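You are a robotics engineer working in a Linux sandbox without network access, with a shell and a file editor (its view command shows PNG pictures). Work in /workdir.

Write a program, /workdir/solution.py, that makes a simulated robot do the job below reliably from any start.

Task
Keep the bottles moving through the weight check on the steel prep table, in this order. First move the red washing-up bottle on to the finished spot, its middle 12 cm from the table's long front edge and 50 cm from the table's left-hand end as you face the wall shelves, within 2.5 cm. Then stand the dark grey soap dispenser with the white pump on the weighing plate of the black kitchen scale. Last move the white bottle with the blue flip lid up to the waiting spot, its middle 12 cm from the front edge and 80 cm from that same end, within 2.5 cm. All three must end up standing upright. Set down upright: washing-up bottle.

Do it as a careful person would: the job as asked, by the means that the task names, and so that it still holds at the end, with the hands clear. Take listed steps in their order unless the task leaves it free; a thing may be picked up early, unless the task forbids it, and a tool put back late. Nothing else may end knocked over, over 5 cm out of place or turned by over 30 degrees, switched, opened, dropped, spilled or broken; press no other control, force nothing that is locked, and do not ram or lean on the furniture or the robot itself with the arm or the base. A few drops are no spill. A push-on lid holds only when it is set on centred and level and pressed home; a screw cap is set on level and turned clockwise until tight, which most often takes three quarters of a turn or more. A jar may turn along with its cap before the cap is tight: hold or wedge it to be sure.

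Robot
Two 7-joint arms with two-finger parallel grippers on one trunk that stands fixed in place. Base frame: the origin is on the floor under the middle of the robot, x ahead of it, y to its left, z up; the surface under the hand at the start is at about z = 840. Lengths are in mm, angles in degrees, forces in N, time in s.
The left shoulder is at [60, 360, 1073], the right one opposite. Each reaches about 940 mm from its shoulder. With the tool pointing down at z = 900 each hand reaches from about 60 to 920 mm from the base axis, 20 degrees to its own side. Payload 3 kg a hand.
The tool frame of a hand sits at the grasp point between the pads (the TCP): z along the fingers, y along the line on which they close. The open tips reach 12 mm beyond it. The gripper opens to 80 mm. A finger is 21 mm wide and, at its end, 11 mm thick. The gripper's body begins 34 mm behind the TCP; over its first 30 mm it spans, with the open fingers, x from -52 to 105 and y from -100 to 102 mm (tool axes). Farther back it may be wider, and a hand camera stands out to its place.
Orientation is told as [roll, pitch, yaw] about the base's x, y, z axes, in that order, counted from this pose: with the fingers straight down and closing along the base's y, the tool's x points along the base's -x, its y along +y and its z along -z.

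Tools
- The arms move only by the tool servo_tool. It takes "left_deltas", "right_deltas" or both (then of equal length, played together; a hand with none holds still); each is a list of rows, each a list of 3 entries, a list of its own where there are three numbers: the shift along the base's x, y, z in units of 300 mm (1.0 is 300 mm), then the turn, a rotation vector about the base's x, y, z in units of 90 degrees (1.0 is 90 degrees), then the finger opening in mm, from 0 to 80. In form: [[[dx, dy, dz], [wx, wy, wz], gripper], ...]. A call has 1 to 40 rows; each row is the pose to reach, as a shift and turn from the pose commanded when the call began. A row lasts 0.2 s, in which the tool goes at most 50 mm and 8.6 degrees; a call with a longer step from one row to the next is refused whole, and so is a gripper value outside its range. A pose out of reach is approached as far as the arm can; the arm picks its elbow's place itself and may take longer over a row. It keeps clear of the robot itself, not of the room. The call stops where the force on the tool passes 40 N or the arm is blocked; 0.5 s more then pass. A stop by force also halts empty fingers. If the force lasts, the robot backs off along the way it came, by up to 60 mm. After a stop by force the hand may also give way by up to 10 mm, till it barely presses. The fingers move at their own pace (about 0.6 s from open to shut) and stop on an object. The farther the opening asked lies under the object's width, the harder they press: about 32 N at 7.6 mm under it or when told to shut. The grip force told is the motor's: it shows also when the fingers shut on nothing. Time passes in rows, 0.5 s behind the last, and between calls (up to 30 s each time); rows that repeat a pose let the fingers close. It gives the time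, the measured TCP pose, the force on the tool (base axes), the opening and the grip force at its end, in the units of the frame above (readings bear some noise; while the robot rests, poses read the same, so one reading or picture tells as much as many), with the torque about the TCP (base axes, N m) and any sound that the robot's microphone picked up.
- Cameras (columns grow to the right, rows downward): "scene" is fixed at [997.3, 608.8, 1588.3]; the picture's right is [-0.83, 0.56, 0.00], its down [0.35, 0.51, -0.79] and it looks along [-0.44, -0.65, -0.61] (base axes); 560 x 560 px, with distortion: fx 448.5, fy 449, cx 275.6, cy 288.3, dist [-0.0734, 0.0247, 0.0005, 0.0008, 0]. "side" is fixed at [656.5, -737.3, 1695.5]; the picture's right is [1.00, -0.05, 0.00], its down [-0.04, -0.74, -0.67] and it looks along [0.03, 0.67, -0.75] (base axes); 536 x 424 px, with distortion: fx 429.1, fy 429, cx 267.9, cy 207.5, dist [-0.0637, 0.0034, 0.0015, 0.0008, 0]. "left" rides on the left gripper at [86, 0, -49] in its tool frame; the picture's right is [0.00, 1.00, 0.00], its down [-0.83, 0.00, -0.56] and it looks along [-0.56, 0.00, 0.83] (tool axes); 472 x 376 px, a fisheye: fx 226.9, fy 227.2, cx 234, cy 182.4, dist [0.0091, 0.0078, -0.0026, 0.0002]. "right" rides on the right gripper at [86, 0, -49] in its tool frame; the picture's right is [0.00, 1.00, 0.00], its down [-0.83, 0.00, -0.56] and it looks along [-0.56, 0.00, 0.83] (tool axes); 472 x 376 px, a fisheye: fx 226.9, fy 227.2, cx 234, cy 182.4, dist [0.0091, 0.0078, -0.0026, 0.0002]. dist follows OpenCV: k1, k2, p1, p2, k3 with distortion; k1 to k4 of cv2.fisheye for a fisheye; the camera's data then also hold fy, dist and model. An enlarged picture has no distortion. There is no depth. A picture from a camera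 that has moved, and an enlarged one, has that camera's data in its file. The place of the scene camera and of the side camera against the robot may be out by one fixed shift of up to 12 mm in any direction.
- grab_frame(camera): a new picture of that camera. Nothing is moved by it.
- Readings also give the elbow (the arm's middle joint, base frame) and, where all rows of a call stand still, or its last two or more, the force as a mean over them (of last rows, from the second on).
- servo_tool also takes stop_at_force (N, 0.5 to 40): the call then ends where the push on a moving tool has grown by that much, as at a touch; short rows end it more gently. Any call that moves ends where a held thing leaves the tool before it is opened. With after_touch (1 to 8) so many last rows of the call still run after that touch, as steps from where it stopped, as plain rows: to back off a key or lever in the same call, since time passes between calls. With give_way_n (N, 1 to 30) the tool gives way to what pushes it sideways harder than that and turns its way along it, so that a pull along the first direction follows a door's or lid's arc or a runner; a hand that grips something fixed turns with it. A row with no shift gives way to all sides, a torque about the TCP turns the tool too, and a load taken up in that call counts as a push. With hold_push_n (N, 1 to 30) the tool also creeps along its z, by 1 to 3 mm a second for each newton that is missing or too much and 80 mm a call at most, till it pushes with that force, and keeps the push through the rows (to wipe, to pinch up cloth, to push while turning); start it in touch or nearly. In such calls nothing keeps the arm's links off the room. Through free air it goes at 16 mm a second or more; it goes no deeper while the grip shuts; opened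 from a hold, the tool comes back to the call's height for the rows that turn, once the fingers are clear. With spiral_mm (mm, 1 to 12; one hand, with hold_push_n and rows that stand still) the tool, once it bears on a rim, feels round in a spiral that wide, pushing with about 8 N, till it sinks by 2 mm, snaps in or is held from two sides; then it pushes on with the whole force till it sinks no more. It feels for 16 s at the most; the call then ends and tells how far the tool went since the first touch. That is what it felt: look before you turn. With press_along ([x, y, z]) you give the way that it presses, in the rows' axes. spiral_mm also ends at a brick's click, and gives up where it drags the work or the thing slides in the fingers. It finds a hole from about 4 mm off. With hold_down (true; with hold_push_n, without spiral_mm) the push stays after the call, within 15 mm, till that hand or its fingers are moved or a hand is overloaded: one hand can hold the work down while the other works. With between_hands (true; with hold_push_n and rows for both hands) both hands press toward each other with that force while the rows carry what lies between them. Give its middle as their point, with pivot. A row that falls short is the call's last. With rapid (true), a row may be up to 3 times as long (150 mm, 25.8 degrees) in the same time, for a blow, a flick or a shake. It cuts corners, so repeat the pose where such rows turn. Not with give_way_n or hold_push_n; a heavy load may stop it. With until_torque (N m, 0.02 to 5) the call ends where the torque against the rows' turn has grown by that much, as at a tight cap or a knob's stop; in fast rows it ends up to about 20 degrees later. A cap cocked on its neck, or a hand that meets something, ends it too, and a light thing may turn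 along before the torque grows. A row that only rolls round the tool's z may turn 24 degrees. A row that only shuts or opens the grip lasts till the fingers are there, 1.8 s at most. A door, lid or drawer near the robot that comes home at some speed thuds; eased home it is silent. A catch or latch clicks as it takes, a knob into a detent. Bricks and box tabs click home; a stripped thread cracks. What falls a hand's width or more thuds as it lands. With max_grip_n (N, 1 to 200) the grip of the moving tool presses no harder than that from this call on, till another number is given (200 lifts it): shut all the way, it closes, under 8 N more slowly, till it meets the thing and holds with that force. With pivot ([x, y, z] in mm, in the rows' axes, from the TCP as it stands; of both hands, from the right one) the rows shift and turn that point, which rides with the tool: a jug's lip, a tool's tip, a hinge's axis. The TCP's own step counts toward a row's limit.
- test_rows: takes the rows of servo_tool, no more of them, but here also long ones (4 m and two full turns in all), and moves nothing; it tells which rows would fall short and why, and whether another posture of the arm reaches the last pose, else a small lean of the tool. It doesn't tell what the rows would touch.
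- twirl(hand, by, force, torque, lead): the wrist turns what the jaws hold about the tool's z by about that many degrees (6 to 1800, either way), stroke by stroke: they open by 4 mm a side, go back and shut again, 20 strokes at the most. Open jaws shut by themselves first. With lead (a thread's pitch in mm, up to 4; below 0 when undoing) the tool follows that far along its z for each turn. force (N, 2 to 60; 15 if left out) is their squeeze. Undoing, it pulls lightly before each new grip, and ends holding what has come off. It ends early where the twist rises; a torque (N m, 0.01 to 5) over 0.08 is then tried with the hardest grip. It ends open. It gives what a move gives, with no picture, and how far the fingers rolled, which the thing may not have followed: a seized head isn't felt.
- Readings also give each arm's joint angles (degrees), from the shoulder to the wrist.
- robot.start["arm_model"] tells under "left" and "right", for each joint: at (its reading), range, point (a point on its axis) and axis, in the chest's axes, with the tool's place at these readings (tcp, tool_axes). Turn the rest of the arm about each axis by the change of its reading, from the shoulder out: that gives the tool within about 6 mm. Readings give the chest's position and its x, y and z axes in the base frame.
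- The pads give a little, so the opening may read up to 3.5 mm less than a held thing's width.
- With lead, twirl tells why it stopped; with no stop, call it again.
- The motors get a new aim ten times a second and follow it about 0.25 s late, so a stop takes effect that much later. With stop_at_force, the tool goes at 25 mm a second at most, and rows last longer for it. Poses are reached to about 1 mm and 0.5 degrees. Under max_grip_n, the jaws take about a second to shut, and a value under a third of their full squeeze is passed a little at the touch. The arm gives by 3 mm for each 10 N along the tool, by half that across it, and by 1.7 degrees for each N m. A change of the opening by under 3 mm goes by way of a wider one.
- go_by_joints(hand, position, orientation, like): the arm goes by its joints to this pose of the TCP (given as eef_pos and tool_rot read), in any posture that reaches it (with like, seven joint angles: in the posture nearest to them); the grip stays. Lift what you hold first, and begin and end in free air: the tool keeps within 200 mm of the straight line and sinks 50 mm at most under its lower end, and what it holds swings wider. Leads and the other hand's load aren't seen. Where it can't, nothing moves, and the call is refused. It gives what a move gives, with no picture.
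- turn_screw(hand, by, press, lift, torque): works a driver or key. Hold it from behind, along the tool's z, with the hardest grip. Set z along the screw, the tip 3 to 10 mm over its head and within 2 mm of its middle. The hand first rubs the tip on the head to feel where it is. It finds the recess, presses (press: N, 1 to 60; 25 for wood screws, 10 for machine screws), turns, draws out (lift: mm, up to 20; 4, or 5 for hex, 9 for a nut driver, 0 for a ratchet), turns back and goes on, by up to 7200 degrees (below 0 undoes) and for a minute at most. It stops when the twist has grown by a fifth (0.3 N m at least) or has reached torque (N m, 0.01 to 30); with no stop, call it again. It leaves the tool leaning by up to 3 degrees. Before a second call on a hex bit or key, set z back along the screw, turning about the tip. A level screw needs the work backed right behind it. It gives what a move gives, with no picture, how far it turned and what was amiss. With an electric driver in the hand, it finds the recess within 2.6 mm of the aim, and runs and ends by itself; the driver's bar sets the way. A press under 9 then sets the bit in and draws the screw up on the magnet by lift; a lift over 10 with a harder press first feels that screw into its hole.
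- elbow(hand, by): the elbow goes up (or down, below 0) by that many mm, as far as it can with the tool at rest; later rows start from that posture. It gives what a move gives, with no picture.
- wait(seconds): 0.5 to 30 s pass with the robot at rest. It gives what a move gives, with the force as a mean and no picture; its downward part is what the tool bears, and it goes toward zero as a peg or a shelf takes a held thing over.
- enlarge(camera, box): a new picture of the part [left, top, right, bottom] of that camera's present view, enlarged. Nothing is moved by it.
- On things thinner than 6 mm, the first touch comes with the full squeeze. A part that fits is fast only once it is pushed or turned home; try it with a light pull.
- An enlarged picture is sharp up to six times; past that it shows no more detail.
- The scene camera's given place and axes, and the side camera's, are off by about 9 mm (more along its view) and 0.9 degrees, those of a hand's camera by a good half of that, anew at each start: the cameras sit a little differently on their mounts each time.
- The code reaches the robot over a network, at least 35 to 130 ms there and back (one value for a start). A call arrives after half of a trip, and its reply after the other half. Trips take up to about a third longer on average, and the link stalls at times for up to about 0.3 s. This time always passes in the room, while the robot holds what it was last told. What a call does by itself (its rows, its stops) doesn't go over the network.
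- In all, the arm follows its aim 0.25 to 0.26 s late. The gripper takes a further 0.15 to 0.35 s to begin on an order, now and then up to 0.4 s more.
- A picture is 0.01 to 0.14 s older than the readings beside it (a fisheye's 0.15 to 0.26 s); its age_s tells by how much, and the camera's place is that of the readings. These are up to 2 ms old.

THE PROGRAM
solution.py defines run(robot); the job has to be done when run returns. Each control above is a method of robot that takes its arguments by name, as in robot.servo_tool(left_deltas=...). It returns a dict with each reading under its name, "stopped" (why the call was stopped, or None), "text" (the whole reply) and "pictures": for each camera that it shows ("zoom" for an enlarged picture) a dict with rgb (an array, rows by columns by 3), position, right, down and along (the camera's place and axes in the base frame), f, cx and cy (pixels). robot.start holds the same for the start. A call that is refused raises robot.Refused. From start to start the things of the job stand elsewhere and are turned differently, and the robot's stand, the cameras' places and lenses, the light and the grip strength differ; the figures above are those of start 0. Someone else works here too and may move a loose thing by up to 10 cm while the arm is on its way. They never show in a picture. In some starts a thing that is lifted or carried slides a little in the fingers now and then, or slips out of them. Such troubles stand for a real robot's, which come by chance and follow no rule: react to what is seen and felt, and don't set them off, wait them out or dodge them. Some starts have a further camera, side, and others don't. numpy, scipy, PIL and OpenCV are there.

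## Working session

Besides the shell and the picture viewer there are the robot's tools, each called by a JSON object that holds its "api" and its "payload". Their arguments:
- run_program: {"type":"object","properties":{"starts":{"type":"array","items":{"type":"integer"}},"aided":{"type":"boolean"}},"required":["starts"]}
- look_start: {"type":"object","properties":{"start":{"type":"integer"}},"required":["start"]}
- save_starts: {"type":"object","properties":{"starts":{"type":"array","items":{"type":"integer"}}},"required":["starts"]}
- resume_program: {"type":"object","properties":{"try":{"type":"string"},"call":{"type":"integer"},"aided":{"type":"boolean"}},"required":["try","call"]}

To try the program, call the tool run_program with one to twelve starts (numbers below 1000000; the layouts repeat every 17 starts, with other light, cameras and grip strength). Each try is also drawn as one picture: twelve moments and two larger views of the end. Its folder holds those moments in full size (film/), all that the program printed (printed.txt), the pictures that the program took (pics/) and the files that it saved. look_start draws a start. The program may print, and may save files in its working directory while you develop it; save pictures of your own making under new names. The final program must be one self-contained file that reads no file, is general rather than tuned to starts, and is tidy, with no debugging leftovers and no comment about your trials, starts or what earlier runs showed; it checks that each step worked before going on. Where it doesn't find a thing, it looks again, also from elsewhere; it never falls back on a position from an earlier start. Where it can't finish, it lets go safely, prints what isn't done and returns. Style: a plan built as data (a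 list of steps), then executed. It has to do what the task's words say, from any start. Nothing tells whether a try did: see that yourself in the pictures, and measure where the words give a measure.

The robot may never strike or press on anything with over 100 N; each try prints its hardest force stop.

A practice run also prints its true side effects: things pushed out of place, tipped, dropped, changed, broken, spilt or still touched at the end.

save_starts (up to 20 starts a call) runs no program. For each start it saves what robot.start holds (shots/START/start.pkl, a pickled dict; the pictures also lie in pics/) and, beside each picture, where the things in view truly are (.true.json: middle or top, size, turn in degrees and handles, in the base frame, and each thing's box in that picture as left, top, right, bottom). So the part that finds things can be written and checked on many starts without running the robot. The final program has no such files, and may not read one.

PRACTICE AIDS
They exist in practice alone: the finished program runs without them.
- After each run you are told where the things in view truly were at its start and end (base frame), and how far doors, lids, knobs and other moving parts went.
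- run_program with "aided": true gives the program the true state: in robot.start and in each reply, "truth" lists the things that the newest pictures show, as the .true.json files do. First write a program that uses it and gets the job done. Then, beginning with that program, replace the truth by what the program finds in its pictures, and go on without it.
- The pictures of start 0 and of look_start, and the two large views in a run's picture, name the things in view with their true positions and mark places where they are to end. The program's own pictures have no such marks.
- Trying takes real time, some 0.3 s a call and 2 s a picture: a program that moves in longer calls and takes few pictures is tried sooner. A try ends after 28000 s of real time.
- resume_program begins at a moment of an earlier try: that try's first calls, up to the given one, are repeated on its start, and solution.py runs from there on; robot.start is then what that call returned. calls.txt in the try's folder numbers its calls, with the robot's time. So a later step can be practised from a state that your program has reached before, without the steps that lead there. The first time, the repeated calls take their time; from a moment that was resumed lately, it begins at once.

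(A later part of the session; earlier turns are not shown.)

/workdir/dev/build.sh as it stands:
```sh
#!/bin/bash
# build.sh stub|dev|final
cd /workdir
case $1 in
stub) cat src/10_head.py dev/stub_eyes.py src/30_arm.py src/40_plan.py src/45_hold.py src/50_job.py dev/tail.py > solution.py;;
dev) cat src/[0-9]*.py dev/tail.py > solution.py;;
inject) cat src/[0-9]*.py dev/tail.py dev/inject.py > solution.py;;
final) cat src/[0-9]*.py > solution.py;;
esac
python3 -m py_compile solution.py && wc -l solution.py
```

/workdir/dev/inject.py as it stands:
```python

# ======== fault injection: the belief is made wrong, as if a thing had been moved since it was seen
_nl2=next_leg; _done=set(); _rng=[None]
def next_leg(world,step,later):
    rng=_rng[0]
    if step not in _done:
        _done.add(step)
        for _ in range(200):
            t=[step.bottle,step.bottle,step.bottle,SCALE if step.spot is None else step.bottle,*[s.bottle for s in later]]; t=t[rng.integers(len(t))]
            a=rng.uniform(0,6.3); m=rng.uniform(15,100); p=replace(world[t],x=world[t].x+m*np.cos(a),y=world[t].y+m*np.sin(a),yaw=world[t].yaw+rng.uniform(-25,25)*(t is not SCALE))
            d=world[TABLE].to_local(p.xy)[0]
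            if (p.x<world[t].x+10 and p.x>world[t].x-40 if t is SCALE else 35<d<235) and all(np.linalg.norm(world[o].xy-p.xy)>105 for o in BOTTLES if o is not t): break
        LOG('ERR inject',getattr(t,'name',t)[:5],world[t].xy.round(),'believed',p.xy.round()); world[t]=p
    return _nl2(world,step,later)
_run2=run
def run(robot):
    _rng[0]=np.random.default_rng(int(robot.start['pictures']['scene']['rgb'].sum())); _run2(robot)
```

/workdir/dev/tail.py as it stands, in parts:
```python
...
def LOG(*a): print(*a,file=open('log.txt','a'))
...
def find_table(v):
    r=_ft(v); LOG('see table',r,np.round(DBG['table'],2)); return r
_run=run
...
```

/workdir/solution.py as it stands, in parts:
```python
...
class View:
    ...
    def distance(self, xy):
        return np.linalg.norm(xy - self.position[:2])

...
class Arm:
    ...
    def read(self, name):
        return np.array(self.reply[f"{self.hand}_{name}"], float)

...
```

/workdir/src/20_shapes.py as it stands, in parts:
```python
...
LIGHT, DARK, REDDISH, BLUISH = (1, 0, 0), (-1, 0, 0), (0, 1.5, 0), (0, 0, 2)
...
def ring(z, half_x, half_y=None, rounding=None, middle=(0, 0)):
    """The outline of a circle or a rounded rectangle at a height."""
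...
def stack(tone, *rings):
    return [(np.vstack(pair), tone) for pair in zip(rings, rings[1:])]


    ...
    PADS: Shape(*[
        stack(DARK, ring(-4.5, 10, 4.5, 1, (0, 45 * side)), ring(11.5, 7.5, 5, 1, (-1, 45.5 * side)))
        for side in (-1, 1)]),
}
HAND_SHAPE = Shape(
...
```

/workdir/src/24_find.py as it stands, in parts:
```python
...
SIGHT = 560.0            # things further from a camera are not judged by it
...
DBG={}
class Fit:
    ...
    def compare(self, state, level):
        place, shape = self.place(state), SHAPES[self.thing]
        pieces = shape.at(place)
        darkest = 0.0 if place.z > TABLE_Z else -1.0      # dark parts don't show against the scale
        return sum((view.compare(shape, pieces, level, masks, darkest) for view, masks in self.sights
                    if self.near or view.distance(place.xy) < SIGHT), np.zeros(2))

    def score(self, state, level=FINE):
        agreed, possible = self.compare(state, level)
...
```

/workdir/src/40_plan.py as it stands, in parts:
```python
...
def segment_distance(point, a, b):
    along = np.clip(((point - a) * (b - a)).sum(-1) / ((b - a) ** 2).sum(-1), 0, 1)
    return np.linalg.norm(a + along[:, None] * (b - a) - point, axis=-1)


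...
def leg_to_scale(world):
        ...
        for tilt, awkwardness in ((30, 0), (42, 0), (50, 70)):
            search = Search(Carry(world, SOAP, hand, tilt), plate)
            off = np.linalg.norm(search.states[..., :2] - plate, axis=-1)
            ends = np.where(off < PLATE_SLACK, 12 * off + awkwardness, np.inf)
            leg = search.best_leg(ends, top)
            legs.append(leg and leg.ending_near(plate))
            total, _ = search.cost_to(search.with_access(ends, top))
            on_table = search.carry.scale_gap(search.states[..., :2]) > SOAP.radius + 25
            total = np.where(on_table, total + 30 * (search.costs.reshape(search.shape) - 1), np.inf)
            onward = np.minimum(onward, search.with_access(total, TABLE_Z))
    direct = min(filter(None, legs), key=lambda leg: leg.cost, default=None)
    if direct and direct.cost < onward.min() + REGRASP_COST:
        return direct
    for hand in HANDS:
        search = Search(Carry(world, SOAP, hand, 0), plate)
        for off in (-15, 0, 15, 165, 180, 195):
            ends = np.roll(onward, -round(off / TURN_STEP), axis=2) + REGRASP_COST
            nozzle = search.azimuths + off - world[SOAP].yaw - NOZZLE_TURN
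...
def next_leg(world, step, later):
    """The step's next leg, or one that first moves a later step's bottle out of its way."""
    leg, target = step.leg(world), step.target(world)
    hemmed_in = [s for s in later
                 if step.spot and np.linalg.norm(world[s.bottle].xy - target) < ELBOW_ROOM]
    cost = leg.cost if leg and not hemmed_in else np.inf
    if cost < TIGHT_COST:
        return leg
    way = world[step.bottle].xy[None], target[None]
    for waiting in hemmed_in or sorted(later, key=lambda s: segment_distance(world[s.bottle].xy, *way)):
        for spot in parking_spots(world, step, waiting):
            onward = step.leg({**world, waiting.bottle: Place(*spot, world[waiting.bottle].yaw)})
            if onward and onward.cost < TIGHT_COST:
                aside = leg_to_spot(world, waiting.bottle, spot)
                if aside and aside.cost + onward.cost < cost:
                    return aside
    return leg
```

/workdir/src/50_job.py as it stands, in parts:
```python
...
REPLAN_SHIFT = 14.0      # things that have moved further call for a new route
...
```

```bash
cd /workdir && cat src/45_hold.py src/50_job.py; cat dev/ev.py; ls runs | tail -20
```

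```text
# ---------------------------------------------------------------- holding

class Hold:
    """A bottle between the fingers, from the pick to the release."""

    def __init__(self, arm, leg, start):
        self.arm, self.leg, self.start = arm, leg, start
        self.bottle, self.route = leg.carry.bottle, leg.carry
        self.first_azimuth = arm.aim[3]
        self.surface = start.z       # what the bottle is kept above
        self.sag = 0.0               # how far it has slid down in the fingers

    def pose(self, state, clearance=CARRY_HEIGHT):
        return self.route.poses(state, self.surface + self.sag + clearance)[0]

    def state(self):
        return self.arm.aim[[0, 1, 3]]

    def hangs(self):
        self.arm.rest()
        return self.arm.load() > 0.65 * self.bottle.weight

    def pick_up(self):
        least, most = self.bottle.grip_width
        if not least < self.arm.set_fingers(0.0) < most:
            return False
        self.arm.move(self.pose(self.state()), shift=5)
        return self.hangs()

    def carry(self):
        """Follows the leg's route till the bottle slips or touches; says whether it got through."""
        path = self.route.straightened([self.state(), *self.leg.path[1:]])
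        states = in_steps(path, 8, 4, split=2)
        for _ in range(8):
            if not states:
                break
            surfaces = self.route.surface(np.array(states)[:, :2])
            if surfaces[0] > self.surface and not self.step_up(surfaces[0]):
                break
            count = int(np.argmax(surfaces > self.surface)) or len(states)
            if self.arm.move(*map(self.pose, states[:count]), shift=10, feel=TOUCH):
                states = states[count:]
            elif self.over_edge() and self.lift_again():
                gone = np.linalg.norm(np.array(states) - self.state(), axis=1).argmin()
                states = states[gone + 1:]
            else:
                break
        return not states

    def step_up(self, surface):
        """Feels how low the bottle hangs, then raises it over the scale's edge."""
        if self.route.scale_gap(self.arm.aim[:2]) > self.bottle.radius:
            if not self.arm.set_down(CARRY_HEIGHT + 5):
                return False
            self.sag = max(self.arm.aim[2] - self.pose(self.state(), 0)[2], 0)
            if self.sag > 5:
                return False
        self.surface = surface
        self.arm.move(self.pose(self.state()), shift=10)
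        return self.hangs()

    def over_edge(self):
        """Whether the bottle has neither the table nor the plate under its whole foot."""
        xy, scale = self.arm.aim[:2], self.route.world[SCALE]
        return (self.route.scale_gap(xy) < self.bottle.radius
                and np.abs(scale.to_local(xy) - PLATE_MIDDLE).max() > 40)

    def lift_again(self):
        for _ in range(3):
            if self.arm.read("width") < 4:
                return False
            self.sag += 8
            self.arm.move(self.pose(self.state()), shift=4)
            if self.hangs():
                return True
        return False

    def put_down(self):
        """Lets the bottle stand where it is; gives the place that it should now have."""
        self.arm.set_down(self.arm.aim[2] - self.route.poses(self.state(), TABLE_Z)[0, 2] + 5)
        self.arm.set_fingers(OPEN)
        x, y, azimuth = self.state()
        on_scale = self.route.scale_gap(np.array([x, y])) < 0
        return Place(x, y, self.start.yaw + azimuth - self.first_azimuth,
                     TABLE_Z + SCALE_HEIGHT * on_scale)


# ---------------------------------------------------------------- the job

PLAN = [
    Step(RED, "the finished spot", spot=(120, 500)),
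    Step(SOAP, "the scale's weighing plate"),
    Step(WHITE, "the waiting spot", spot=(120, 800)),
]
VIEWPOINTS = [       # each further round looks from elsewhere
    {"left": [(640, 600, 1230, 0, -20), (620, 230, 1280, 0, -10)],
     "right": [(680, -100, 1280, 0, 0), (620, -430, 1280, 0, -10)]},
    {"left": [(680, 80, 1230, 0, -20), (700, 470, 1250, 0, -10)],
     "right": [(720, -260, 1200, 0, 0), (640, -580, 1230, 0, -20)]},
]
PARKED = {"left": (480, 600, 1260, 0, 0), "right": (480, -600, 1260, 0, 0)}
REPLAN_SHIFT = 14.0      # things that have moved further call for a new route
MAX_LEGS = 20            # for one step


class Job:
    def __init__(self, robot):
        self.arms = {hand: Arm(robot, hand) for hand in HANDS}
        self.world = {}
        self.wary = True         # off for one leg after a survey has shown an alarm to be false

    def survey(self):
        """Looks over the whole table, from more places till everything is found."""
        views = {hand: [] for hand in HANDS}
        for viewpoints in VIEWPOINTS:
            for hand, arm in self.arms.items():
                self.clear_way_for(hand)
                for pose in viewpoints[hand]:
                    arm.travel(pose)
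                    views[hand].append(arm.look())
                if not self.world:
                    calibrate(views[hand])
            found = find_all(views["left"] + views["right"], self.world)
            self.world.update(found)
            missing = [thing for thing in (TABLE, SCALE, *BOTTLES) if thing not in found]
            if not missing:
                return
        raise Trouble("not found standing: " + ", ".join(getattr(t, "name", t) for t in missing))

    def clear_way_for(self, hand):
        for other, arm in self.arms.items():
            if other != hand and np.linalg.norm(arm.aim - PARKED[other]) > 10:
                arm.travel(PARKED[other])

    def glance(self, arm, bottle):
        """Updates the bottle's place from a hand's camera; gives how far it has moved.

        That is infinite if it is gone, or if another thing has left its place.
        """
        view, last = arm.look(), self.world[bottle]
        place = follow(bottle, view, self.world)
        if place is None:
            return np.inf
        self.world[bottle] = place
        others = [thing for thing in (SCALE, *BOTTLES) if thing is not bottle]
        if self.wary and any(has_left(thing, view, self.world) for thing in others):
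            return np.inf
        return max(np.linalg.norm(place.xy - last.xy),
                   bottle.radius * np.radians(abs(wrap(place.yaw - last.yaw))))

    def carry_out(self, step, later):
        for _ in range(MAX_LEGS):
            if step.miss(self.world) < step.slack - 9:
                return
            leg = next_leg(self.world, step, later)
            if leg is None:
                self.survey()
                leg = next_leg(self.world, step, later)
            if leg is None:
                raise Trouble(f"no safe way to move the {step.bottle.name}")
            as_expected, before = self.perform(leg), dict(self.world)
            if not as_expected:
                self.survey()
            self.wary = as_expected or any(np.linalg.norm(self.world[thing].xy - place.xy) > REPLAN_SHIFT
                                           for thing, place in before.items())
        raise Trouble(f"the {step.bottle.name} did not get to its place")

    def perform(self, leg):
        """Does a leg as far as it goes well, and ends with the hand open and raised.

        Says whether it still knows where everything stands.
        """
        arm, bottle = self.arms[leg.carry.hand], leg.carry.bottle
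        self.clear_way_for(arm.hand)
        moved, blocked = self.reach_for(arm, leg), False
        if moved < REPLAN_SHIFT:
            hold = Hold(arm, leg, self.world[bottle])
            blocked = hold.pick_up() and not hold.carry() and hold.hangs()
            self.world[bottle] = hold.put_down()
            arm.move(backed_off(arm.aim), shift=20)
            moved = self.glance(arm, bottle)
        arm.move(raised(arm.aim), shift=30)
        return np.isfinite(moved) and not blocked

    def reach_for(self, arm, leg):
        """Brings the open hand round the bottle's top; gives how far that has moved meanwhile."""
        bottle = leg.carry.bottle

        def grasp():
            place = self.world[bottle]
            return leg.carry.poses([*place.xy, leg.path[0, 2]], place.z)[0]

        arrived = arm.travel(raised(backed_off(grasp())))
        moved = self.glance(arm, bottle) if arrived else np.inf
        if moved < REPLAN_SHIFT and arm.aim[2] > backed_off(grasp())[2] + 20:
            arrived = arm.move(backed_off(grasp()), shift=20, feel=2 * TOUCH)
            moved = self.glance(arm, bottle) if arrived else np.inf
        if moved < REPLAN_SHIFT:
            arrived = arm.move(backed_off(grasp()), grasp(), shift=15, feel=2 * TOUCH)
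            if not arrived or self.wary and not between_fingers(bottle, arm.look(), self.world):
                arm.move(backed_off(arm.aim), shift=20)
                return np.inf
        return moved

    def withdraw(self):
        """Sets down whatever is held and takes both hands away."""
        for hand, arm in self.arms.items():
            if arm.opening < OPEN:
                arm.set_down(SCALE_HEIGHT + 2 * CARRY_HEIGHT)
                arm.set_fingers(OPEN)
                arm.move(backed_off(arm.aim), shift=20)
            arm.travel(PARKED[hand])


def run(robot):
    job, todo, done = Job(robot), list(PLAN), set()
    try:
        job.survey()
        for _ in range(2 * len(PLAN)):
            job.carry_out(todo[0], todo[1:])
            done.add(todo[0])
            job.survey()
            todo = [s for s in PLAN if s not in done or s.miss(job.world) > s.slack]
            if not todo:
                break
    except (Trouble, robot.Refused) as trouble:
        print("Stopped:", trouble)
    try:
        job.withdraw()
    except robot.Refused as refusal:
        print("The hands could not be taken away:", refusal)
    for step in PLAN:
        if step in todo:
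            print(f"Not done: the {step.bottle.name} is not on {step.goal}.")
        else:
            print(f"Done: the {step.bottle.name} stands on {step.goal}, "
                  f"{step.miss(job.world):.0f} mm from its middle.")
import sys,re
# show events of a run's log: legs, stops, big moves with open fingers, tilts
for d in sys.argv[1:]:
    print('=====',d); last=''; w={'left':80,'right':80}
    for l in open(d+'/log.txt'):
        l=l.rstrip()
        m=re.match(r'(\d+) (left|right) (\d+) (feel)? ?t (\S+) (\[.*?\]) (\[.*?\]) F (\[.*?\]) T (\[.*?\]) w (\S+) (\S+) ?(.*)',l)
        if m:
            n,h,r,feel,t,p,rot,F,T,wd,g,st=m.groups(); was=w[h]; w[h]=float(wd); last=f'{n} {h[0]} {r} t{t} {p} F{F} w{wd}'; cur=(was,w[h])
            if st.strip() and (int(r)>8 or 'force' not in st or w[h]>60): print('  STOP',last,st[:24])
        elif l.startswith('LEG') or l.startswith('SEE') or l.startswith('ERR'): print(l[:150])
        elif 'PART' in l: print(l,'|',last)
        elif 'MOVED' in l:
            t=l.split('tilt')[-1].strip()
            if (min(w.values())>70 and min(cur)>70) or (t!='None' and float(t)>2): print('  ',l.strip(),'|',last)
010_start20
010_start23
011_start19
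011_start21
011_start22
011_start24
011_start25
011_start26
011_start27
011_start28
011_start29
011_start30
011_start31
011_start32
012_start33
012_start36
012_start38
012_start45
012_start46
012_start49
```

```bash
cd /workdir && python3 - <<'E'
import re
s=open('src/24_find.py').read()
s=re.sub(r"    DBG\['table'\]=.*\n","",s)
s=s.replace("DBG={}\n\n\n\n","\n\n")
open('src/24_find.py','w').write(s)
t=open('dev/tail.py').read()
t=t.replace("LOG('see table',r,np.round(DBG['table'],2))","LOG('see table',r)")
open('dev/tail.py','w').write(t)
E
grep -n DBG src/*.py dev/tail.py dev/inject.py; dev/build.sh final; awk 'length>100{print FILENAME":"FNR": "length}' solution.py; python3 -m pyflakes solution.py 2>&1 | head; python3 -m pycodestyle --max-line-length=100 solution.py 2>&1 | head
python3 - <<'E'
import ast,re
src=open('/workdir/solution.py').read()
t=ast.parse(src)
names=set()
for n in ast.walk(t):
    if isinstance(n,(ast.FunctionDef,ast.ClassDef)): names.add(n.name)
    if isinstance(n,ast.Name) and isinstance(n.ctx,ast.Store): names.add(n.id)
    if isinstance(n,ast.Attribute) and isinstance(n.ctx,ast.Store): names.add(n.attr)
    if isinstance(n,ast.alias): names.add((n.asname or n.name))
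    if isinstance(n,ast.arg): names.add(n.arg)
for nm in sorted(names):
    if len(re.findall(r'\b'+re.escape(nm)+r'\b',src))<2: print('once:',nm)
E
```

```text
1148 solution.py
solution.py:158: 101
solution.py:366: 101
solution.py:843: 101
solution.py:902: 104
solution.py:1075: 105
python3.13: No module named pyflakes
python3.13: No module named pycodestyle
once: run
```

```bash
cd /workdir && python3 - <<'E'
def rep(f,a,b):
    s=open(f).read(); assert s.count(a)==1,(f,a); open(f,'w').write(s.replace(a,b))
rep('src/20_shapes.py','''        stack(DARK, ring(-4.5, 10, 4.5, 1, (0, 45 * side)), ring(11.5, 7.5, 5, 1, (-1, 45.5 * side)))
''','''        stack(DARK, ring(-4.5, 10, 4.5, 1, (0, 45 * side)),
              ring(11.5, 7.5, 5, 1, (-1, 45.5 * side)))
''')
rep('src/24_find.py','''        return sum((view.compare(shape, pieces, level, masks, darkest) for view, masks in self.sights
                    if self.near or view.distance(place.xy) < SIGHT), np.zeros(2))
''','''        return sum((view.compare(shape, pieces, level, masks, darkest)
                    for view, masks in self.sights
                    if self.near or view.distance(place.xy) < SIGHT), np.zeros(2))
''')
rep('src/40_plan.py','''            total = np.where(on_table, total + 30 * (search.costs.reshape(search.shape) - 1), np.inf)
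''','''            cramped = 30 * (search.costs.reshape(search.shape) - 1)
            total = np.where(on_table, total + cramped, np.inf)
''')
rep('src/40_plan.py','''    for waiting in hemmed_in or sorted(later, key=lambda s: segment_distance(world[s.bottle].xy, *way)):
''','''    nearest_first = sorted(later, key=lambda s: segment_distance(world[s.bottle].xy, *way))
    for waiting in hemmed_in or nearest_first:
''')
rep('src/50_job.py','''            self.wary = as_expected or any(np.linalg.norm(self.world[thing].xy - place.xy) > REPLAN_SHIFT
                                           for thing, place in before.items())
''','''            shifts = [np.linalg.norm(self.world[t].xy - place.xy) for t, place in before.items()]
            self.wary = as_expected or max(shifts) > REPLAN_SHIFT
''')
E
dev/build.sh final; awk 'length>100{print FILENAME":"FNR": "length}' solution.py; grep -n -i -E "open\(|truth|start ?[0-9]|trial|debug|TODO" solution.py
```

```text
1152 solution.py
263:                for trial in (best + move, best - move):
264:                    if (value := score(trial)) > top:
265:                        best, top = trial, value
1131:    job, todo, done = Job(robot), list(PLAN), set()
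1135:            job.carry_out(todo[0], todo[1:])
1136:            done.add(todo[0])
1138:            todo = [s for s in PLAN if s not in done or s.miss(job.world) > s.slack]
1139:            if not todo:
1148:        if step in todo:
```

```bash
cd /workdir && sed -i 's/for trial in (best + move, best - move):/for candidate in (best + move, best - move):/; s/score(trial)) > top/score(candidate)) > top/; s/best, top = trial, value/best, top = candidate, value/' src/22_view.py && dev/build.sh final && grep -n trial solution.py; cp solution.py dev/final_v1.py
```

```text
1152 solution.py
```

{"api": "run_program", "payload": {"starts": [51,52,53,54,55,56,57,58,59,60,61,62]}}

```text
start 51: the program ran to its end; ended at 265 s after 118 calls; force stops 0; side effects: none; picture: runs/013_start51/film.png
truly, at the start (base frame, mm): washing-up liquid middle [627.0, 286.0, 952.0], turned 0.0 degrees; front of the prep table top [640.0, -180.0, 840.0], turned 0.0 degrees; grey soap dispenser middle [687.0, -107.0, 912.0], turned 130.0 degrees; kitchen scale pan top [918.0, -190.0, 858.0], turned -90.0 degrees; cream cleaner middle [536.0, -447.0, 943.0], turned 0.0 degrees; cream cleaner flip lid middle [536.0, -447.0, 1050.0], turned to -0.0 degrees (shut 0.0, open 150.0); soap pump middle [693.0, -105.0, 1006.0], slid to -0.0 (shut 0.0, open 13.0)
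truly, at the end (base frame, mm): washing-up liquid middle [637.0, 186.0, 952.0], turned 0.0 degrees; front of the prep table top [640.0, -180.0, 840.0], turned 0.0 degrees; grey soap dispenser middle [926.0, -192.0, 930.0], turned 130.0 degrees; kitchen scale pan top [918.0, -190.0, 858.0], turned -90.0 degrees; cream cleaner middle [637.0, -113.0, 943.0], turned 0.0 degrees
truly, parts that move: cream cleaner flip lid turns from 0 (shut) to 150 (open) degrees: -0 at the start, -0 to 0.4 on the way, -0 at the end; soap pump slides from 0 (shut) to 13 (open) mm: -0 at the start, -0 to -0 on the way, -0 at the end; kitchen scale tare button slides from 0 (shut) to 2 (open) mm: -0 at the start, -0 to -0 on the way, -0 at the end; spray bottle trigger turns from 0 (shut) to 20 (open) degrees: -0 at the start, -0 to -0 on the way, -0 at the end
Done: the red washing-up bottle stands on the finished spot, 4 mm from its middle.
Done: the soap dispenser stands on the scale's weighing plate, 7 mm from its middle.
Done: the white bottle stands on the waiting spot, 4 mm from its middle.

start 52: the program ran to its end; ended at 361 s after 172 calls; force stops 0; side effects: none; picture: runs/013_start52/film.png
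truly, at the start (base frame, mm): washing-up liquid middle [548.0, -68.0, 952.0], turned 0.0 degrees; front of the prep table top [640.0, -130.0, 840.0], turned 0.0 degrees; grey soap dispenser middle [613.0, -150.0, 912.0], turned -169.0 degrees; kitchen scale pan top [918.0, -140.0, 858.0], turned -90.0 degrees; cream cleaner middle [698.0, -400.0, 943.0], turned 0.0 degrees; soap pump middle [615.0, -144.0, 1006.0], slid to -0.0 (shut 0.0, open 13.0); cream cleaner flip lid middle [698.0, -400.0, 1050.0], turned to -0.0 degrees (shut 0.0, open 150.0); scrubbing brush middle [849.0, 97.0, 882.0], turned 80.0 degrees; sink plug middle [830.0, 290.0, 858.0], turned 0.0 degrees; sponge middle [910.0, 230.0, 856.0]; kitchen scale tare button middle [814.0, -195.0, 859.0], slid to -0.0 (shut 0.0, open 2.0)
truly, at the end (base frame, mm): washing-up liquid middle [631.0, 234.0, 952.0], turned -1.0 degrees; front of the prep table top [640.0, -130.0, 840.0], turned 0.0 degrees; grey soap dispenser middle [913.0, -145.0, 930.0], turned -168.0 degrees; kitchen scale pan top [918.0, -140.0, 858.0], turned -90.0 degrees; cream cleaner middle [631.0, -66.0, 943.0], turned 2.0 degrees
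truly, parts that move: soap pump slides from 0 (shut) to 13 (open) mm: -0 at the start, -0 to 0.1 on the way, -0 at the end; cream cleaner flip lid turns from 0 (shut) to 150 (open) degrees: -0 at the start, -0 to 0.1 on the way, -0 at the end; kitchen scale tare button slides from 0 (shut) to 2 (open) mm: -0 at the start, -0 to -0 on the way, -0 at the end; spray bottle trigger turns from 0 (shut) to 20 (open) degrees: -0 at the start, -0 to -0 on the way, -0 at the end
Done: the red washing-up bottle stands on the finished spot, 2 mm from its middle.
Done: the soap dispenser stands on the scale's weighing plate, 7 mm from its middle.
Done: the white bottle stands on the waiting spot, 2 mm from its middle.

start 53: the program ran to its end; ended at 264 s after 117 calls; force stops 0; side effects: none; picture: runs/013_start53/film.png
truly, at the start (base frame, mm): washing-up liquid middle [763.0, 278.0, 952.0], turned 0.0 degrees; front of the prep table top [690.0, -130.0, 840.0], turned 0.0 degrees; grey soap dispenser middle [752.0, -67.0, 912.0], turned 91.0 degrees; kitchen scale pan top [968.0, -140.0, 858.0], turned -90.0 degrees; cream cleaner middle [669.0, -363.0, 943.0], turned 0.0 degrees; cream cleaner flip lid middle [669.0, -363.0, 1050.0], turned to -0.0 degrees (shut 0.0, open 150.0); soap pump middle [758.0, -70.0, 1006.0], slid to -0.0 (shut 0.0, open 13.0); sink plug middle [880.0, 290.0, 858.0], turned 0.0 degrees; kitchen scale tare button middle [864.0, -195.0, 859.0], slid to -0.0 (shut 0.0, open 2.0); scrubbing brush middle [899.0, 97.0, 882.0], turned 80.0 degrees; tomato middle [920.0, -380.0, 869.0], turned 0.0 degrees; sponge middle [960.0, 230.0, 856.0]
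truly, at the end (base frame, mm): washing-up liquid middle [679.0, 235.0, 952.0], turned 0.0 degrees; front of the prep table top [690.0, -130.0, 840.0], turned 0.0 degrees; grey soap dispenser middle [957.0, -146.0, 930.0], turned 90.0 degrees; kitchen scale pan top [968.0, -140.0, 858.0], turned -90.0 degrees; cream cleaner middle [677.0, -60.0, 943.0], turned 0.0 degrees
truly, parts that move: cream cleaner flip lid turns from 0 (shut) to 150 (open) degrees: -0 at the start, -0 to 0.5 on the way, -0 at the end; soap pump slides from 0 (shut) to 13 (open) mm: -0 at the start, -0 to -0 on the way, -0 at the end; kitchen scale tare button slides from 0 (shut) to 2 (open) mm: -0 at the start, -0 to -0 on the way, -0 at the end; spray bottle trigger turns from 0 (shut) to 20 (open) degrees: -0 at the start, -0 to -0 on the way, -0 at the end
Done: the red washing-up bottle stands on the finished spot, 3 mm from its middle.
Done: the soap dispenser stands on the scale's weighing plate, 12 mm from its middle.
Done: the white bottle stands on the waiting spot, 3 mm from its middle.

start 54: the program ran to its end; ended at 292 s after 135 calls; force stops 0; side effects: none; picture: runs/013_start54/film.png
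truly, at the start (base frame, mm): washing-up liquid middle [693.0, 365.0, 952.0], turned 0.0 degrees; front of the prep table top [640.0, -80.0, 840.0], turned 0.0 degrees; grey soap dispenser middle [723.0, 44.0, 912.0], turned -109.0 degrees; kitchen scale pan top [918.0, -90.0, 858.0], turned -90.0 degrees; cream cleaner middle [731.0, -180.0, 943.0], turned 0.0 degrees; cream cleaner flip lid middle [731.0, -180.0, 1050.0], turned to -0.0 degrees (shut 0.0, open 150.0); soap pump middle [718.0, 49.0, 1006.0], slid to -0.0 (shut 0.0, open 13.0); kitchen scale tare button middle [814.0, -145.0, 859.0], slid to -0.0 (shut 0.0, open 2.0); tomato middle [870.0, -330.0, 869.0], turned 0.0 degrees; tomato middle [870.0, -420.0, 869.0], turned 80.0 degrees; kitchen scale middle [900.0, -90.0, 849.0], turned -90.0 degrees; steel pan middle [920.0, -420.0, 890.0], turned -90.0 degrees; tomato middle [960.0, -340.0, 870.0], turned 40.0 degrees; scrubbing brush middle [849.0, 147.0, 882.0], turned 80.0 degrees; sink plug middle [830.0, 340.0, 858.0], turned 0.0 degrees; lemon middle [870.0, -510.0, 872.0], turned 160.0 degrees
truly, at the end (base frame, mm): washing-up liquid middle [631.0, 283.0, 952.0], turned 0.0 degrees; front of the prep table top [640.0, -80.0, 840.0], turned 0.0 degrees; grey soap dispenser middle [903.0, -95.0, 930.0], turned -169.0 degrees; kitchen scale pan top [918.0, -90.0, 858.0], turned -90.0 degrees; cream cleaner middle [628.0, -14.0, 943.0], turned -1.0 degrees
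truly, parts that move: cream cleaner flip lid turns from 0 (shut) to 150 (open) degrees: -0 at the start, -0 to -0 on the way, -0 at the end; soap pump slides from 0 (shut) to 13 (open) mm: -0 at the start, -0 to 0.1 on the way, -0 at the end; kitchen scale tare button slides from 0 (shut) to 2 (open) mm: -0 at the start, -0 to -0 on the way, -0 at the end; spray bottle trigger turns from 0 (shut) to 20 (open) degrees: -0 at the start, -0 to -0 on the way, -0 at the end
Done: the red washing-up bottle stands on the finished spot, 4 mm from its middle.
Done: the soap dispenser stands on the scale's weighing plate, 18 mm from its middle.
Done: the white bottle stands on the waiting spot, 3 mm from its middle.

start 55: the program ran to its end; ended at 317 s after 139 calls; force stops 0; side effects: none; picture: runs/013_start55/film.png
truly, at the start (base frame, mm): washing-up liquid middle [672.0, -32.0, 952.0], turned 0.0 degrees; front of the prep table top [640.0, -130.0, 840.0], turned 0.0 degrees; grey soap dispenser middle [615.0, -143.0, 912.0], turned 34.0 degrees; kitchen scale pan top [918.0, -140.0, 858.0], turned -90.0 degrees; cream cleaner middle [602.0, -328.0, 943.0], turned 0.0 degrees; cream cleaner flip lid middle [602.0, -328.0, 1050.0], turned to -0.0 degrees (shut 0.0, open 150.0); soap pump middle [616.0, -150.0, 1006.0], slid to -0.0 (shut 0.0, open 13.0); scrubbing brush middle [849.0, 97.0, 882.0], turned 80.0 degrees; sink plug middle [830.0, 290.0, 858.0], turned 0.0 degrees; sponge middle [910.0, 230.0, 856.0]; kitchen scale tare button middle [814.0, -195.0, 859.0], slid to -0.0 (shut 0.0, open 2.0)
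truly, at the end (base frame, mm): washing-up liquid middle [633.0, 245.0, 952.0], turned 0.0 degrees; front of the prep table top [640.0, -130.0, 840.0], turned 0.0 degrees; grey soap dispenser middle [919.0, -145.0, 930.0], turned 109.0 degrees; kitchen scale pan top [918.0, -140.0, 858.0], turned -90.0 degrees; cream cleaner middle [632.0, -53.0, 943.0], turned 0.0 degrees
truly, parts that move: cream cleaner flip lid turns from 0 (shut) to 150 (open) degrees: -0 at the start, -0 to 0.4 on the way, 0 at the end; soap pump slides from 0 (shut) to 13 (open) mm: -0 at the start, -0 to -0 on the way, -0 at the end; kitchen scale tare button slides from 0 (shut) to 2 (open) mm: -0 at the start, -0 to -0 on the way, -0 at the end; spray bottle trigger turns from 0 (shut) to 20 (open) degrees: -0 at the start, -0 to -0 on the way, -0 at the end
Done: the red washing-up bottle stands on the finished spot, 2 mm from its middle.
Done: the soap dispenser stands on the scale's weighing plate, 3 mm from its middle.
Done: the white bottle stands on the waiting spot, 1 mm from its middle.

start 56: the program ran to its end; ended at 340 s after 152 calls; force stops 0; side effects: none; picture: runs/013_start56/film.png
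truly, at the start (base frame, mm): washing-up liquid middle [658.0, -39.0, 952.0], turned 0.0 degrees; front of the prep table top [640.0, -130.0, 840.0], turned 0.0 degrees; grey soap dispenser middle [688.0, -335.0, 912.0], turned 45.0 degrees; kitchen scale pan top [918.0, -140.0, 858.0], turned -90.0 degrees; cream cleaner middle [554.0, -375.0, 943.0], turned 0.0 degrees; cream cleaner flip lid middle [554.0, -375.0, 1050.0], turned to -0.0 degrees (shut 0.0, open 150.0); soap pump middle [690.0, -341.0, 1006.0], slid to -0.0 (shut 0.0, open 13.0); scrubbing brush middle [849.0, 97.0, 882.0], turned 80.0 degrees; sink plug middle [830.0, 290.0, 858.0], turned 0.0 degrees; kitchen scale tare button middle [814.0, -195.0, 859.0], slid to -0.0 (shut 0.0, open 2.0); sponge middle [910.0, 230.0, 856.0]; tomato middle [870.0, -380.0, 869.0], turned 0.0 degrees; tomato middle [870.0, -470.0, 869.0], turned 80.0 degrees
truly, at the end (base frame, mm): washing-up liquid middle [631.0, 237.0, 952.0], turned -1.0 degrees; front of the prep table top [640.0, -130.0, 840.0], turned 0.0 degrees; grey soap dispenser middle [918.0, -143.0, 930.0], turned 45.0 degrees; kitchen scale pan top [918.0, -140.0, 858.0], turned -90.0 degrees; cream cleaner middle [629.0, -65.0, 943.0], turned -5.0 degrees
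truly, parts that move: cream cleaner flip lid turns from 0 (shut) to 150 (open) degrees: -0 at the start, -0 to 14 on the way, -0 at the end; soap pump slides from 0 (shut) to 13 (open) mm: -0 at the start, -0 to -0 on the way, -0 at the end; kitchen scale tare button slides from 0 (shut) to 2 (open) mm: -0 at the start, -0 to -0 on the way, -0 at the end; spray bottle trigger turns from 0 (shut) to 20 (open) degrees: -0 at the start, -0 to -0 on the way, -0 at the end
Done: the red washing-up bottle stands on the finished spot, 1 mm from its middle.
Done: the soap dispenser stands on the scale's weighing plate, 3 mm from its middle.
Done: the white bottle stands on the waiting spot, 3 mm from its middle.

start 57: the program ran to its end; ended at 310 s after 139 calls; force stops 0; side effects: none; picture: runs/013_start57/film.png
truly, at the start (base frame, mm): washing-up liquid middle [661.0, 131.0, 952.0], turned 0.0 degrees; front of the prep table top [640.0, -130.0, 840.0], turned 0.0 degrees; grey soap dispenser middle [706.0, -400.0, 912.0], turned -37.0 degrees; kitchen scale pan top [918.0, -140.0, 858.0], turned -90.0 degrees; cream cleaner middle [541.0, -482.0, 943.0], turned 0.0 degrees; cream cleaner flip lid middle [541.0, -482.0, 1050.0], turned to -0.0 degrees (shut 0.0, open 150.0); soap pump middle [700.0, -403.0, 1006.0], slid to -0.0 (shut 0.0, open 13.0); scrubbing brush middle [849.0, 97.0, 882.0], turned 80.0 degrees
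truly, at the end (base frame, mm): washing-up liquid middle [630.0, 236.0, 952.0], turned 0.0 degrees; front of the prep table top [640.0, -130.0, 840.0], turned 0.0 degrees; grey soap dispenser middle [918.0, -142.0, 930.0], turned 83.0 degrees; kitchen scale pan top [918.0, -140.0, 858.0], turned -90.0 degrees; cream cleaner middle [631.0, -63.0, 943.0], turned 0.0 degrees
truly, parts that move: cream cleaner flip lid turns from 0 (shut) to 150 (open) degrees: -0 at the start, -0 to 0.1 on the way, -0 at the end; soap pump slides from 0 (shut) to 13 (open) mm: -0 at the start, -0 to -0 on the way, -0 at the end; kitchen scale tare button slides from 0 (shut) to 2 (open) mm: -0 at the start, -0 to -0 on the way, -0 at the end; spray bottle trigger turns from 0 (shut) to 20 (open) degrees: -0 at the start, -0 to -0 on the way, -0 at the end
Done: the red washing-up bottle stands on the finished spot, 0 mm from its middle.
Done: the soap dispenser stands on the scale's weighing plate, 2 mm from its middle.
Done: the white bottle stands on the waiting spot, 1 mm from its middle.

start 58: the program ran to its end; ended at 401 s after 186 calls; force stops 0; side effects: none; picture: runs/013_start58/film.png
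truly, at the start (base frame, mm): washing-up liquid middle [716.0, 70.0, 952.0], turned 0.0 degrees; front of the prep table top [640.0, -130.0, 840.0], turned 0.0 degrees; grey soap dispenser middle [638.0, -329.0, 912.0], turned -109.0 degrees; kitchen scale pan top [918.0, -140.0, 858.0], turned -90.0 degrees; cream cleaner middle [573.0, -433.0, 943.0], turned 0.0 degrees; cream cleaner flip lid middle [573.0, -433.0, 1050.0], turned to -0.0 degrees (shut 0.0, open 150.0); soap pump middle [633.0, -324.0, 1006.0], slid to -0.0 (shut 0.0, open 13.0); scrubbing brush middle [849.0, 97.0, 882.0], turned 80.0 degrees; sink plug middle [830.0, 290.0, 858.0], turned 0.0 degrees; sponge middle [910.0, 230.0, 856.0]; kitchen scale tare button middle [814.0, -195.0, 859.0], slid to -0.0 (shut 0.0, open 2.0); kitchen scale middle [900.0, -140.0, 849.0], turned -90.0 degrees
truly, at the end (base frame, mm): washing-up liquid middle [630.0, 235.0, 952.0], turned 0.0 degrees; front of the prep table top [640.0, -130.0, 840.0], turned 0.0 degrees; grey soap dispenser middle [919.0, -140.0, 930.0], turned 161.0 degrees; kitchen scale pan top [918.0, -140.0, 858.0], turned -90.0 degrees; cream cleaner middle [631.0, -65.0, 943.0], turned 2.0 degrees
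truly, parts that move: cream cleaner flip lid turns from 0 (shut) to 150 (open) degrees: -0 at the start, -0 to 0.5 on the way, -0 at the end; soap pump slides from 0 (shut) to 13 (open) mm: -0 at the start, -0 to -0 on the way, -0 at the end; kitchen scale tare button slides from 0 (shut) to 2 (open) mm: -0 at the start, -0 to -0 on the way, -0 at the end; spray bottle trigger turns from 0 (shut) to 20 (open) degrees: -0 at the start, -0 to -0 on the way, -0 at the end
Done: the red washing-up bottle stands on the finished spot, 3 mm from its middle.
Done: the soap dispenser stands on the scale's weighing plate, 1 mm from its middle.
Done: the white bottle stands on the waiting spot, 3 mm from its middle.

start 59: the program ran to its end; ended at 264 s after 117 calls; force stops 0; side effects: none; picture: runs/013_start59/film.png
truly, at the start (base frame, mm): washing-up liquid middle [708.0, 102.0, 952.0], turned 0.0 degrees; front of the prep table top [640.0, -180.0, 840.0], turned 0.0 degrees; grey soap dispenser middle [716.0, -136.0, 912.0], turned -127.0 degrees; kitchen scale pan top [918.0, -190.0, 858.0], turned -90.0 degrees; cream cleaner middle [607.0, -357.0, 943.0], turned 0.0 degrees; cream cleaner flip lid middle [607.0, -357.0, 1050.0], turned to -0.0 degrees (shut 0.0, open 150.0); soap pump middle [713.0, -130.0, 1006.0], slid to -0.0 (shut 0.0, open 13.0); scrubbing brush middle [849.0, 47.0, 882.0], turned 80.0 degrees; sink plug middle [830.0, 240.0, 858.0], turned 0.0 degrees; sponge middle [910.0, 180.0, 856.0]; kitchen scale tare button middle [814.0, -245.0, 859.0], slid to -0.0 (shut 0.0, open 2.0); tomato middle [870.0, -430.0, 869.0], turned 0.0 degrees; kitchen scale middle [900.0, -190.0, 849.0], turned -90.0 degrees
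truly, at the end (base frame, mm): washing-up liquid middle [628.0, 185.0, 952.0], turned 0.0 degrees; front of the prep table top [640.0, -180.0, 840.0], turned 0.0 degrees; grey soap dispenser middle [916.0, -194.0, 930.0], turned -157.0 degrees; kitchen scale pan top [918.0, -190.0, 858.0], turned -90.0 degrees; cream cleaner middle [629.0, -110.0, 943.0], turned 0.0 degrees
truly, parts that move: cream cleaner flip lid turns from 0 (shut) to 150 (open) degrees: -0 at the start, -0 to -0 on the way, -0 at the end; soap pump slides from 0 (shut) to 13 (open) mm: -0 at the start, -0 to -0 on the way, -0 at the end; kitchen scale tare button slides from 0 (shut) to 2 (open) mm: -0 at the start, -0 to -0 on the way, -0 at the end
Done: the red washing-up bottle stands on the finished spot, 4 mm from its middle.
Done: the soap dispenser stands on the scale's weighing plate, 4 mm from its middle.
Done: the white bottle stands on the waiting spot, 2 mm from its middle.

start 60: the program ran to its end; ended at 265 s after 97 calls; force stops 0; side effects: soap dispenser tipped; picture: runs/013_start60/film.png
truly, at the start (base frame, mm): washing-up liquid middle [550.0, 87.0, 952.0], turned 0.0 degrees; front of the prep table top [640.0, -130.0, 840.0], turned 0.0 degrees; grey soap dispenser middle [715.0, -186.0, 912.0], turned 56.0 degrees; kitchen scale pan top [918.0, -140.0, 858.0], turned -90.0 degrees; cream cleaner middle [562.0, -371.0, 943.0], turned 0.0 degrees; cream cleaner flip lid middle [562.0, -371.0, 1050.0], turned to -0.0 degrees (shut 0.0, open 150.0); soap pump middle [718.0, -192.0, 1006.0], slid to -0.0 (shut 0.0, open 13.0); scrubbing brush middle [849.0, 97.0, 882.0], turned 80.0 degrees; kitchen scale tare button middle [814.0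, -195.0, 859.0], slid to -0.0 (shut 0.0, open 2.0); sink plug middle [830.0, 290.0, 858.0], turned 0.0 degrees
truly, at the end (base frame, mm): washing-up liquid middle [627.0, 235.0, 952.0], turned 0.0 degrees; front of the prep table top [640.0, -130.0, 840.0], turned 0.0 degrees; grey soap dispenser middle [789.0, -246.0, 877.0], turned 66.0 degrees; kitchen scale pan top [918.0, -140.0, 858.0], turned -90.0 degrees; cream cleaner middle [562.0, -371.0, 943.0], turned 0.0 degrees; cream cleaner flip lid middle [562.0, -371.0, 1050.0], turned to -0.0 degrees (shut 0.0, open 150.0)
truly, parts that move: cream cleaner flip lid turns from 0 (shut) to 150 (open) degrees: -0 at the start, -0 to -0 on the way, -0 at the end; soap pump slides from 0 (shut) to 13 (open) mm: -0 at the start, -0 to -0 on the way, -0 at the end; kitchen scale tare button slides from 0 (shut) to 2 (open) mm: -0 at the start, -0 to -0 on the way, -0 at the end
Stopped: not found standing: soap dispenser
Done: the red washing-up bottle stands on the finished spot, 3 mm from its middle.
Not done: the soap dispenser is not on the scale's weighing plate.
Not done: the white bottle is not on the waiting spot.

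start 61: the program ran to its end; ended at 406 s after 202 calls; force stops 0; side effects: none; picture: runs/013_start61/film.png
truly, at the start (base frame, mm): washing-up liquid middle [715.0, 119.0, 952.0], turned 0.0 degrees; front of the prep table top [640.0, -130.0, 840.0], turned 0.0 degrees; grey soap dispenser middle [565.0, -109.0, 912.0], turned 178.0 degrees; kitchen scale pan top [918.0, -140.0, 858.0], turned -90.0 degrees; cream cleaner middle [722.0, -515.0, 943.0], turned 0.0 degrees; soap pump middle [568.0, -103.0, 1006.0], slid to -0.0 (shut 0.0, open 13.0); cream cleaner flip lid middle [722.0, -515.0, 1050.0], turned to -0.0 degrees (shut 0.0, open 150.0)
truly, at the end (base frame, mm): washing-up liquid middle [634.0, 236.0, 952.0], turned -2.0 degrees; front of the prep table top [640.0, -130.0, 840.0], turned 0.0 degrees; grey soap dispenser middle [919.0, -142.0, 930.0], turned -178.0 degrees; kitchen scale pan top [918.0, -140.0, 858.0], turned -90.0 degrees; cream cleaner middle [629.0, -64.0, 943.0], turned -7.0 degrees
truly, parts that move: soap pump slides from 0 (shut) to 13 (open) mm: -0 at the start, -0 to 0.4 on the way, -0 at the end; cream cleaner flip lid turns from 0 (shut) to 150 (open) degrees: -0 at the start, -0 to 0.3 on the way, -0 at the end; kitchen scale tare button slides from 0 (shut) to 2 (open) mm: -0 at the start, -0 to -0 on the way, -0 at the end; spray bottle trigger turns from 0 (shut) to 20 (open) degrees: -0 at the start, -0 to -0 on the way, -0 at the end
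Done: the red washing-up bottle stands on the finished spot, 3 mm from its middle.
Done: the soap dispenser stands on the scale's weighing plate, 2 mm from its middle.
Done: the white bottle stands on the waiting spot, 1 mm from its middle.

start 62: the program ran to its end; ended at 460 s after 194 calls; force stops 0; side effects: none; picture: runs/013_start62/film.png
truly, at the start (base frame, mm): washing-up liquid middle [574.0, 229.0, 952.0], turned 0.0 degrees; front of the prep table top [640.0, -80.0, 840.0], turned 0.0 degrees; grey soap dispenser middle [693.0, -75.0, 912.0], turned 152.0 degrees; kitchen scale pan top [918.0, -90.0, 858.0], turned -90.0 degrees; cream cleaner middle [559.0, -186.0, 943.0], turned 0.0 degrees; cream cleaner flip lid middle [559.0, -186.0, 1050.0], turned to -0.0 degrees (shut 0.0, open 150.0); soap pump middle [698.0, -71.0, 1006.0], slid to -0.0 (shut 0.0, open 13.0); kitchen scale tare button middle [814.0, -145.0, 859.0], slid to -0.0 (shut 0.0, open 2.0); tomato middle [870.0, -330.0, 869.0], turned 0.0 degrees; tomato middle [870.0, -420.0, 869.0], turned 80.0 degrees; steel pan middle [920.0, -420.0, 890.0], turned -90.0 degrees; lemon middle [870.0, -510.0, 872.0], turned 160.0 degrees; tomato middle [960.0, -340.0, 870.0], turned 40.0 degrees; scrubbing brush middle [849.0, 147.0, 882.0], turned 80.0 degrees; kitchen scale middle [900.0, -90.0, 849.0], turned -90.0 degrees; sink plug middle [830.0, 340.0, 858.0], turned 0.0 degrees
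truly, at the end (base frame, mm): washing-up liquid middle [632.0, 286.0, 952.0], turned 0.0 degrees; front of the prep table top [640.0, -80.0, 840.0], turned 0.0 degrees; grey soap dispenser middle [908.0, -97.0, 930.0], turned 158.0 degrees; kitchen scale pan top [918.0, -90.0, 858.0], turned -90.0 degrees; cream cleaner middle [624.0, -11.0, 943.0], turned 13.0 degrees
truly, parts that move: cream cleaner flip lid turns from 0 (shut) to 150 (open) degrees: -0 at the start, -0 to 0.2 on the way, -0 at the end; soap pump slides from 0 (shut) to 13 (open) mm: -0 at the start, -0 to -0 on the way, -0 at the end; kitchen scale tare button slides from 0 (shut) to 2 (open) mm: -0 at the start, -0 to -0 on the way, -0 at the end; spray bottle trigger turns from 0 (shut) to 20 (open) degrees: -0 at the start, -0 to -0 on the way, -0 at the end
Done: the red washing-up bottle stands on the finished spot, 3 mm from its middle.
Done: the soap dispenser stands on the scale's weighing plate, 11 mm from its middle.
Done: the white bottle stands on the waiting spot, 11 mm from its middle.
```

View /workdir/runs/013_start60/film.png

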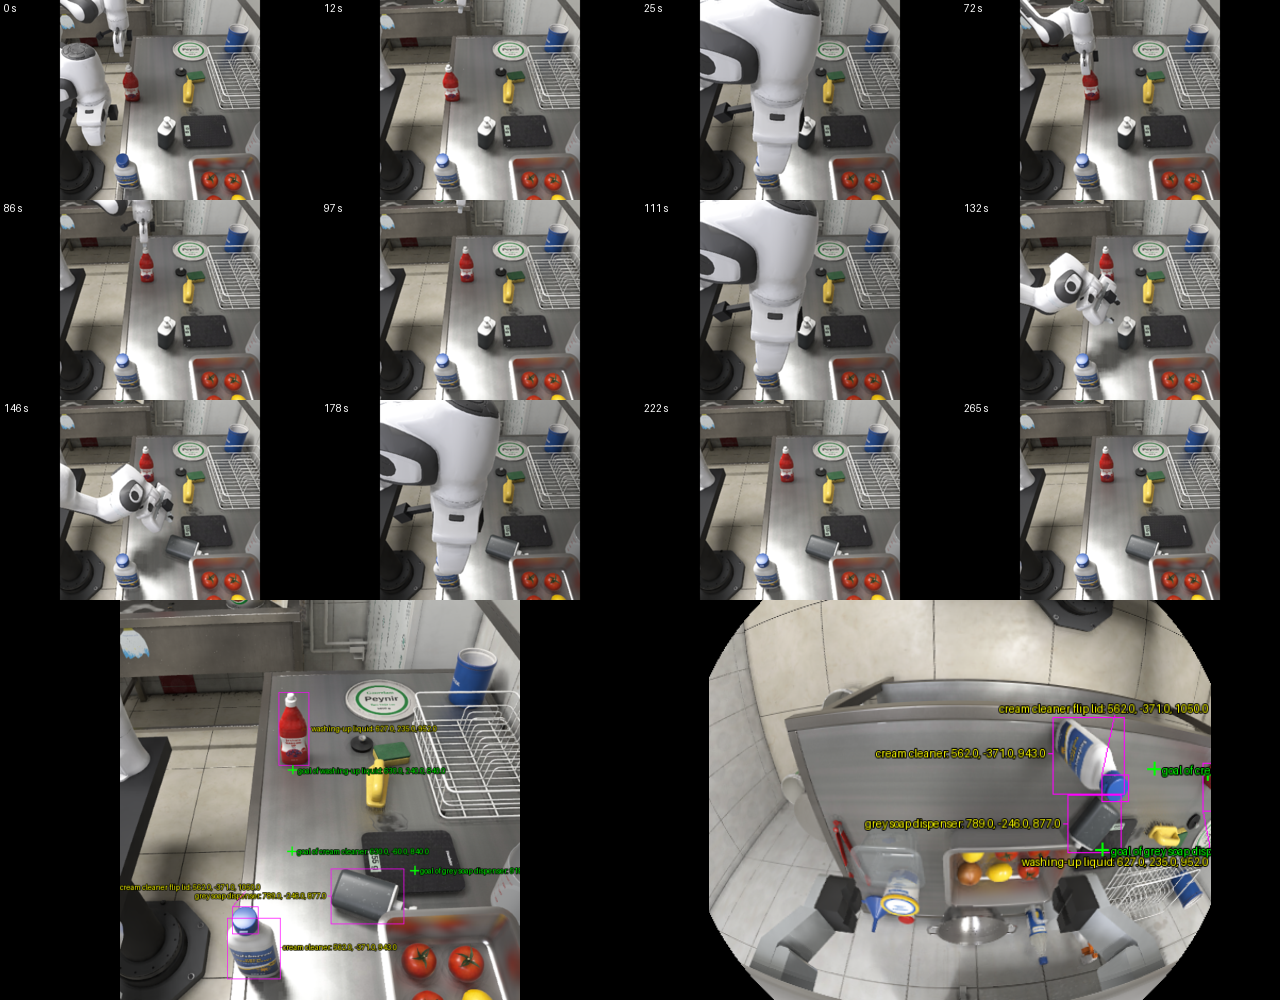

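```bash
cd /workdir && ls runs/013_start60 runs/013_start60/film | head -40; cut -c1-260 runs/013_start60/calls.txt | sed -n 40,100p
```

```text
runs/013_start60:
calls.txt
film
film.png
pics
printed.txt
solution.py

runs/013_start60/film:
00_0s.png
01_12s.png
02_25s.png
03_72s.png
04_86s.png
05_97s.png
06_111s.png
07_132s.png
08_146s.png
09_178s.png
10_222s.png
11_265s.png
40 104.7 s servo_tool
41 105.8 s wait
42 105.9 s grab_frame
43 109.5 s servo_tool
44 110.6 s wait
45 110.7 s grab_frame
46 123.8 s servo_tool
47 124.9 s wait
48 125.0 s grab_frame
49 130.3 s servo_tool
50 131.4 s wait
51 131.6 s grab_frame
52 135.5 s servo_tool
53 136.6 s wait
54 136.7 s grab_frame
55 138.5 s servo_tool
56 139.8 s servo_tool
57 140.9 s wait
58 142.6 s servo_tool
59 143.8 s wait
60 145.1 s servo_tool
61 146.3 s wait
62 147.5 s wait
63 149.3 s servo_tool
64 150.8 s servo_tool
65 151.9 s wait
66 152.0 s grab_frame
67 153.7 s servo_tool
68 157.5 s servo_tool
69 159.9 s servo_tool
70 161.0 s wait
71 161.1 s grab_frame
72 164.3 s servo_tool
73 165.4 s wait
74 165.5 s grab_frame
75 168.7 s servo_tool
76 172.6 s servo_tool
77 173.7 s wait
78 173.8 s grab_frame
79 176.7 s servo_tool
80 177.8 s wait
81 177.9 s grab_frame
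82 210.1 s servo_tool
83 213.9 s servo_tool
84 215.1 s wait
85 215.2 s grab_frame
86 218.2 s servo_tool
87 219.3 s wait
88 219.4 s grab_frame
89 221.9 s servo_tool
90 225.1 s servo_tool
91 226.2 s wait
92 226.3 s grab_frame
93 229.4 s servo_tool
94 230.5 s wait
95 230.6 s grab_frame
96 261.8 s servo_tool
97 264.7 s servo_tool
```

```bash
cd /workdir && dev/build.sh dev
```

```text
1218 solution.py
```

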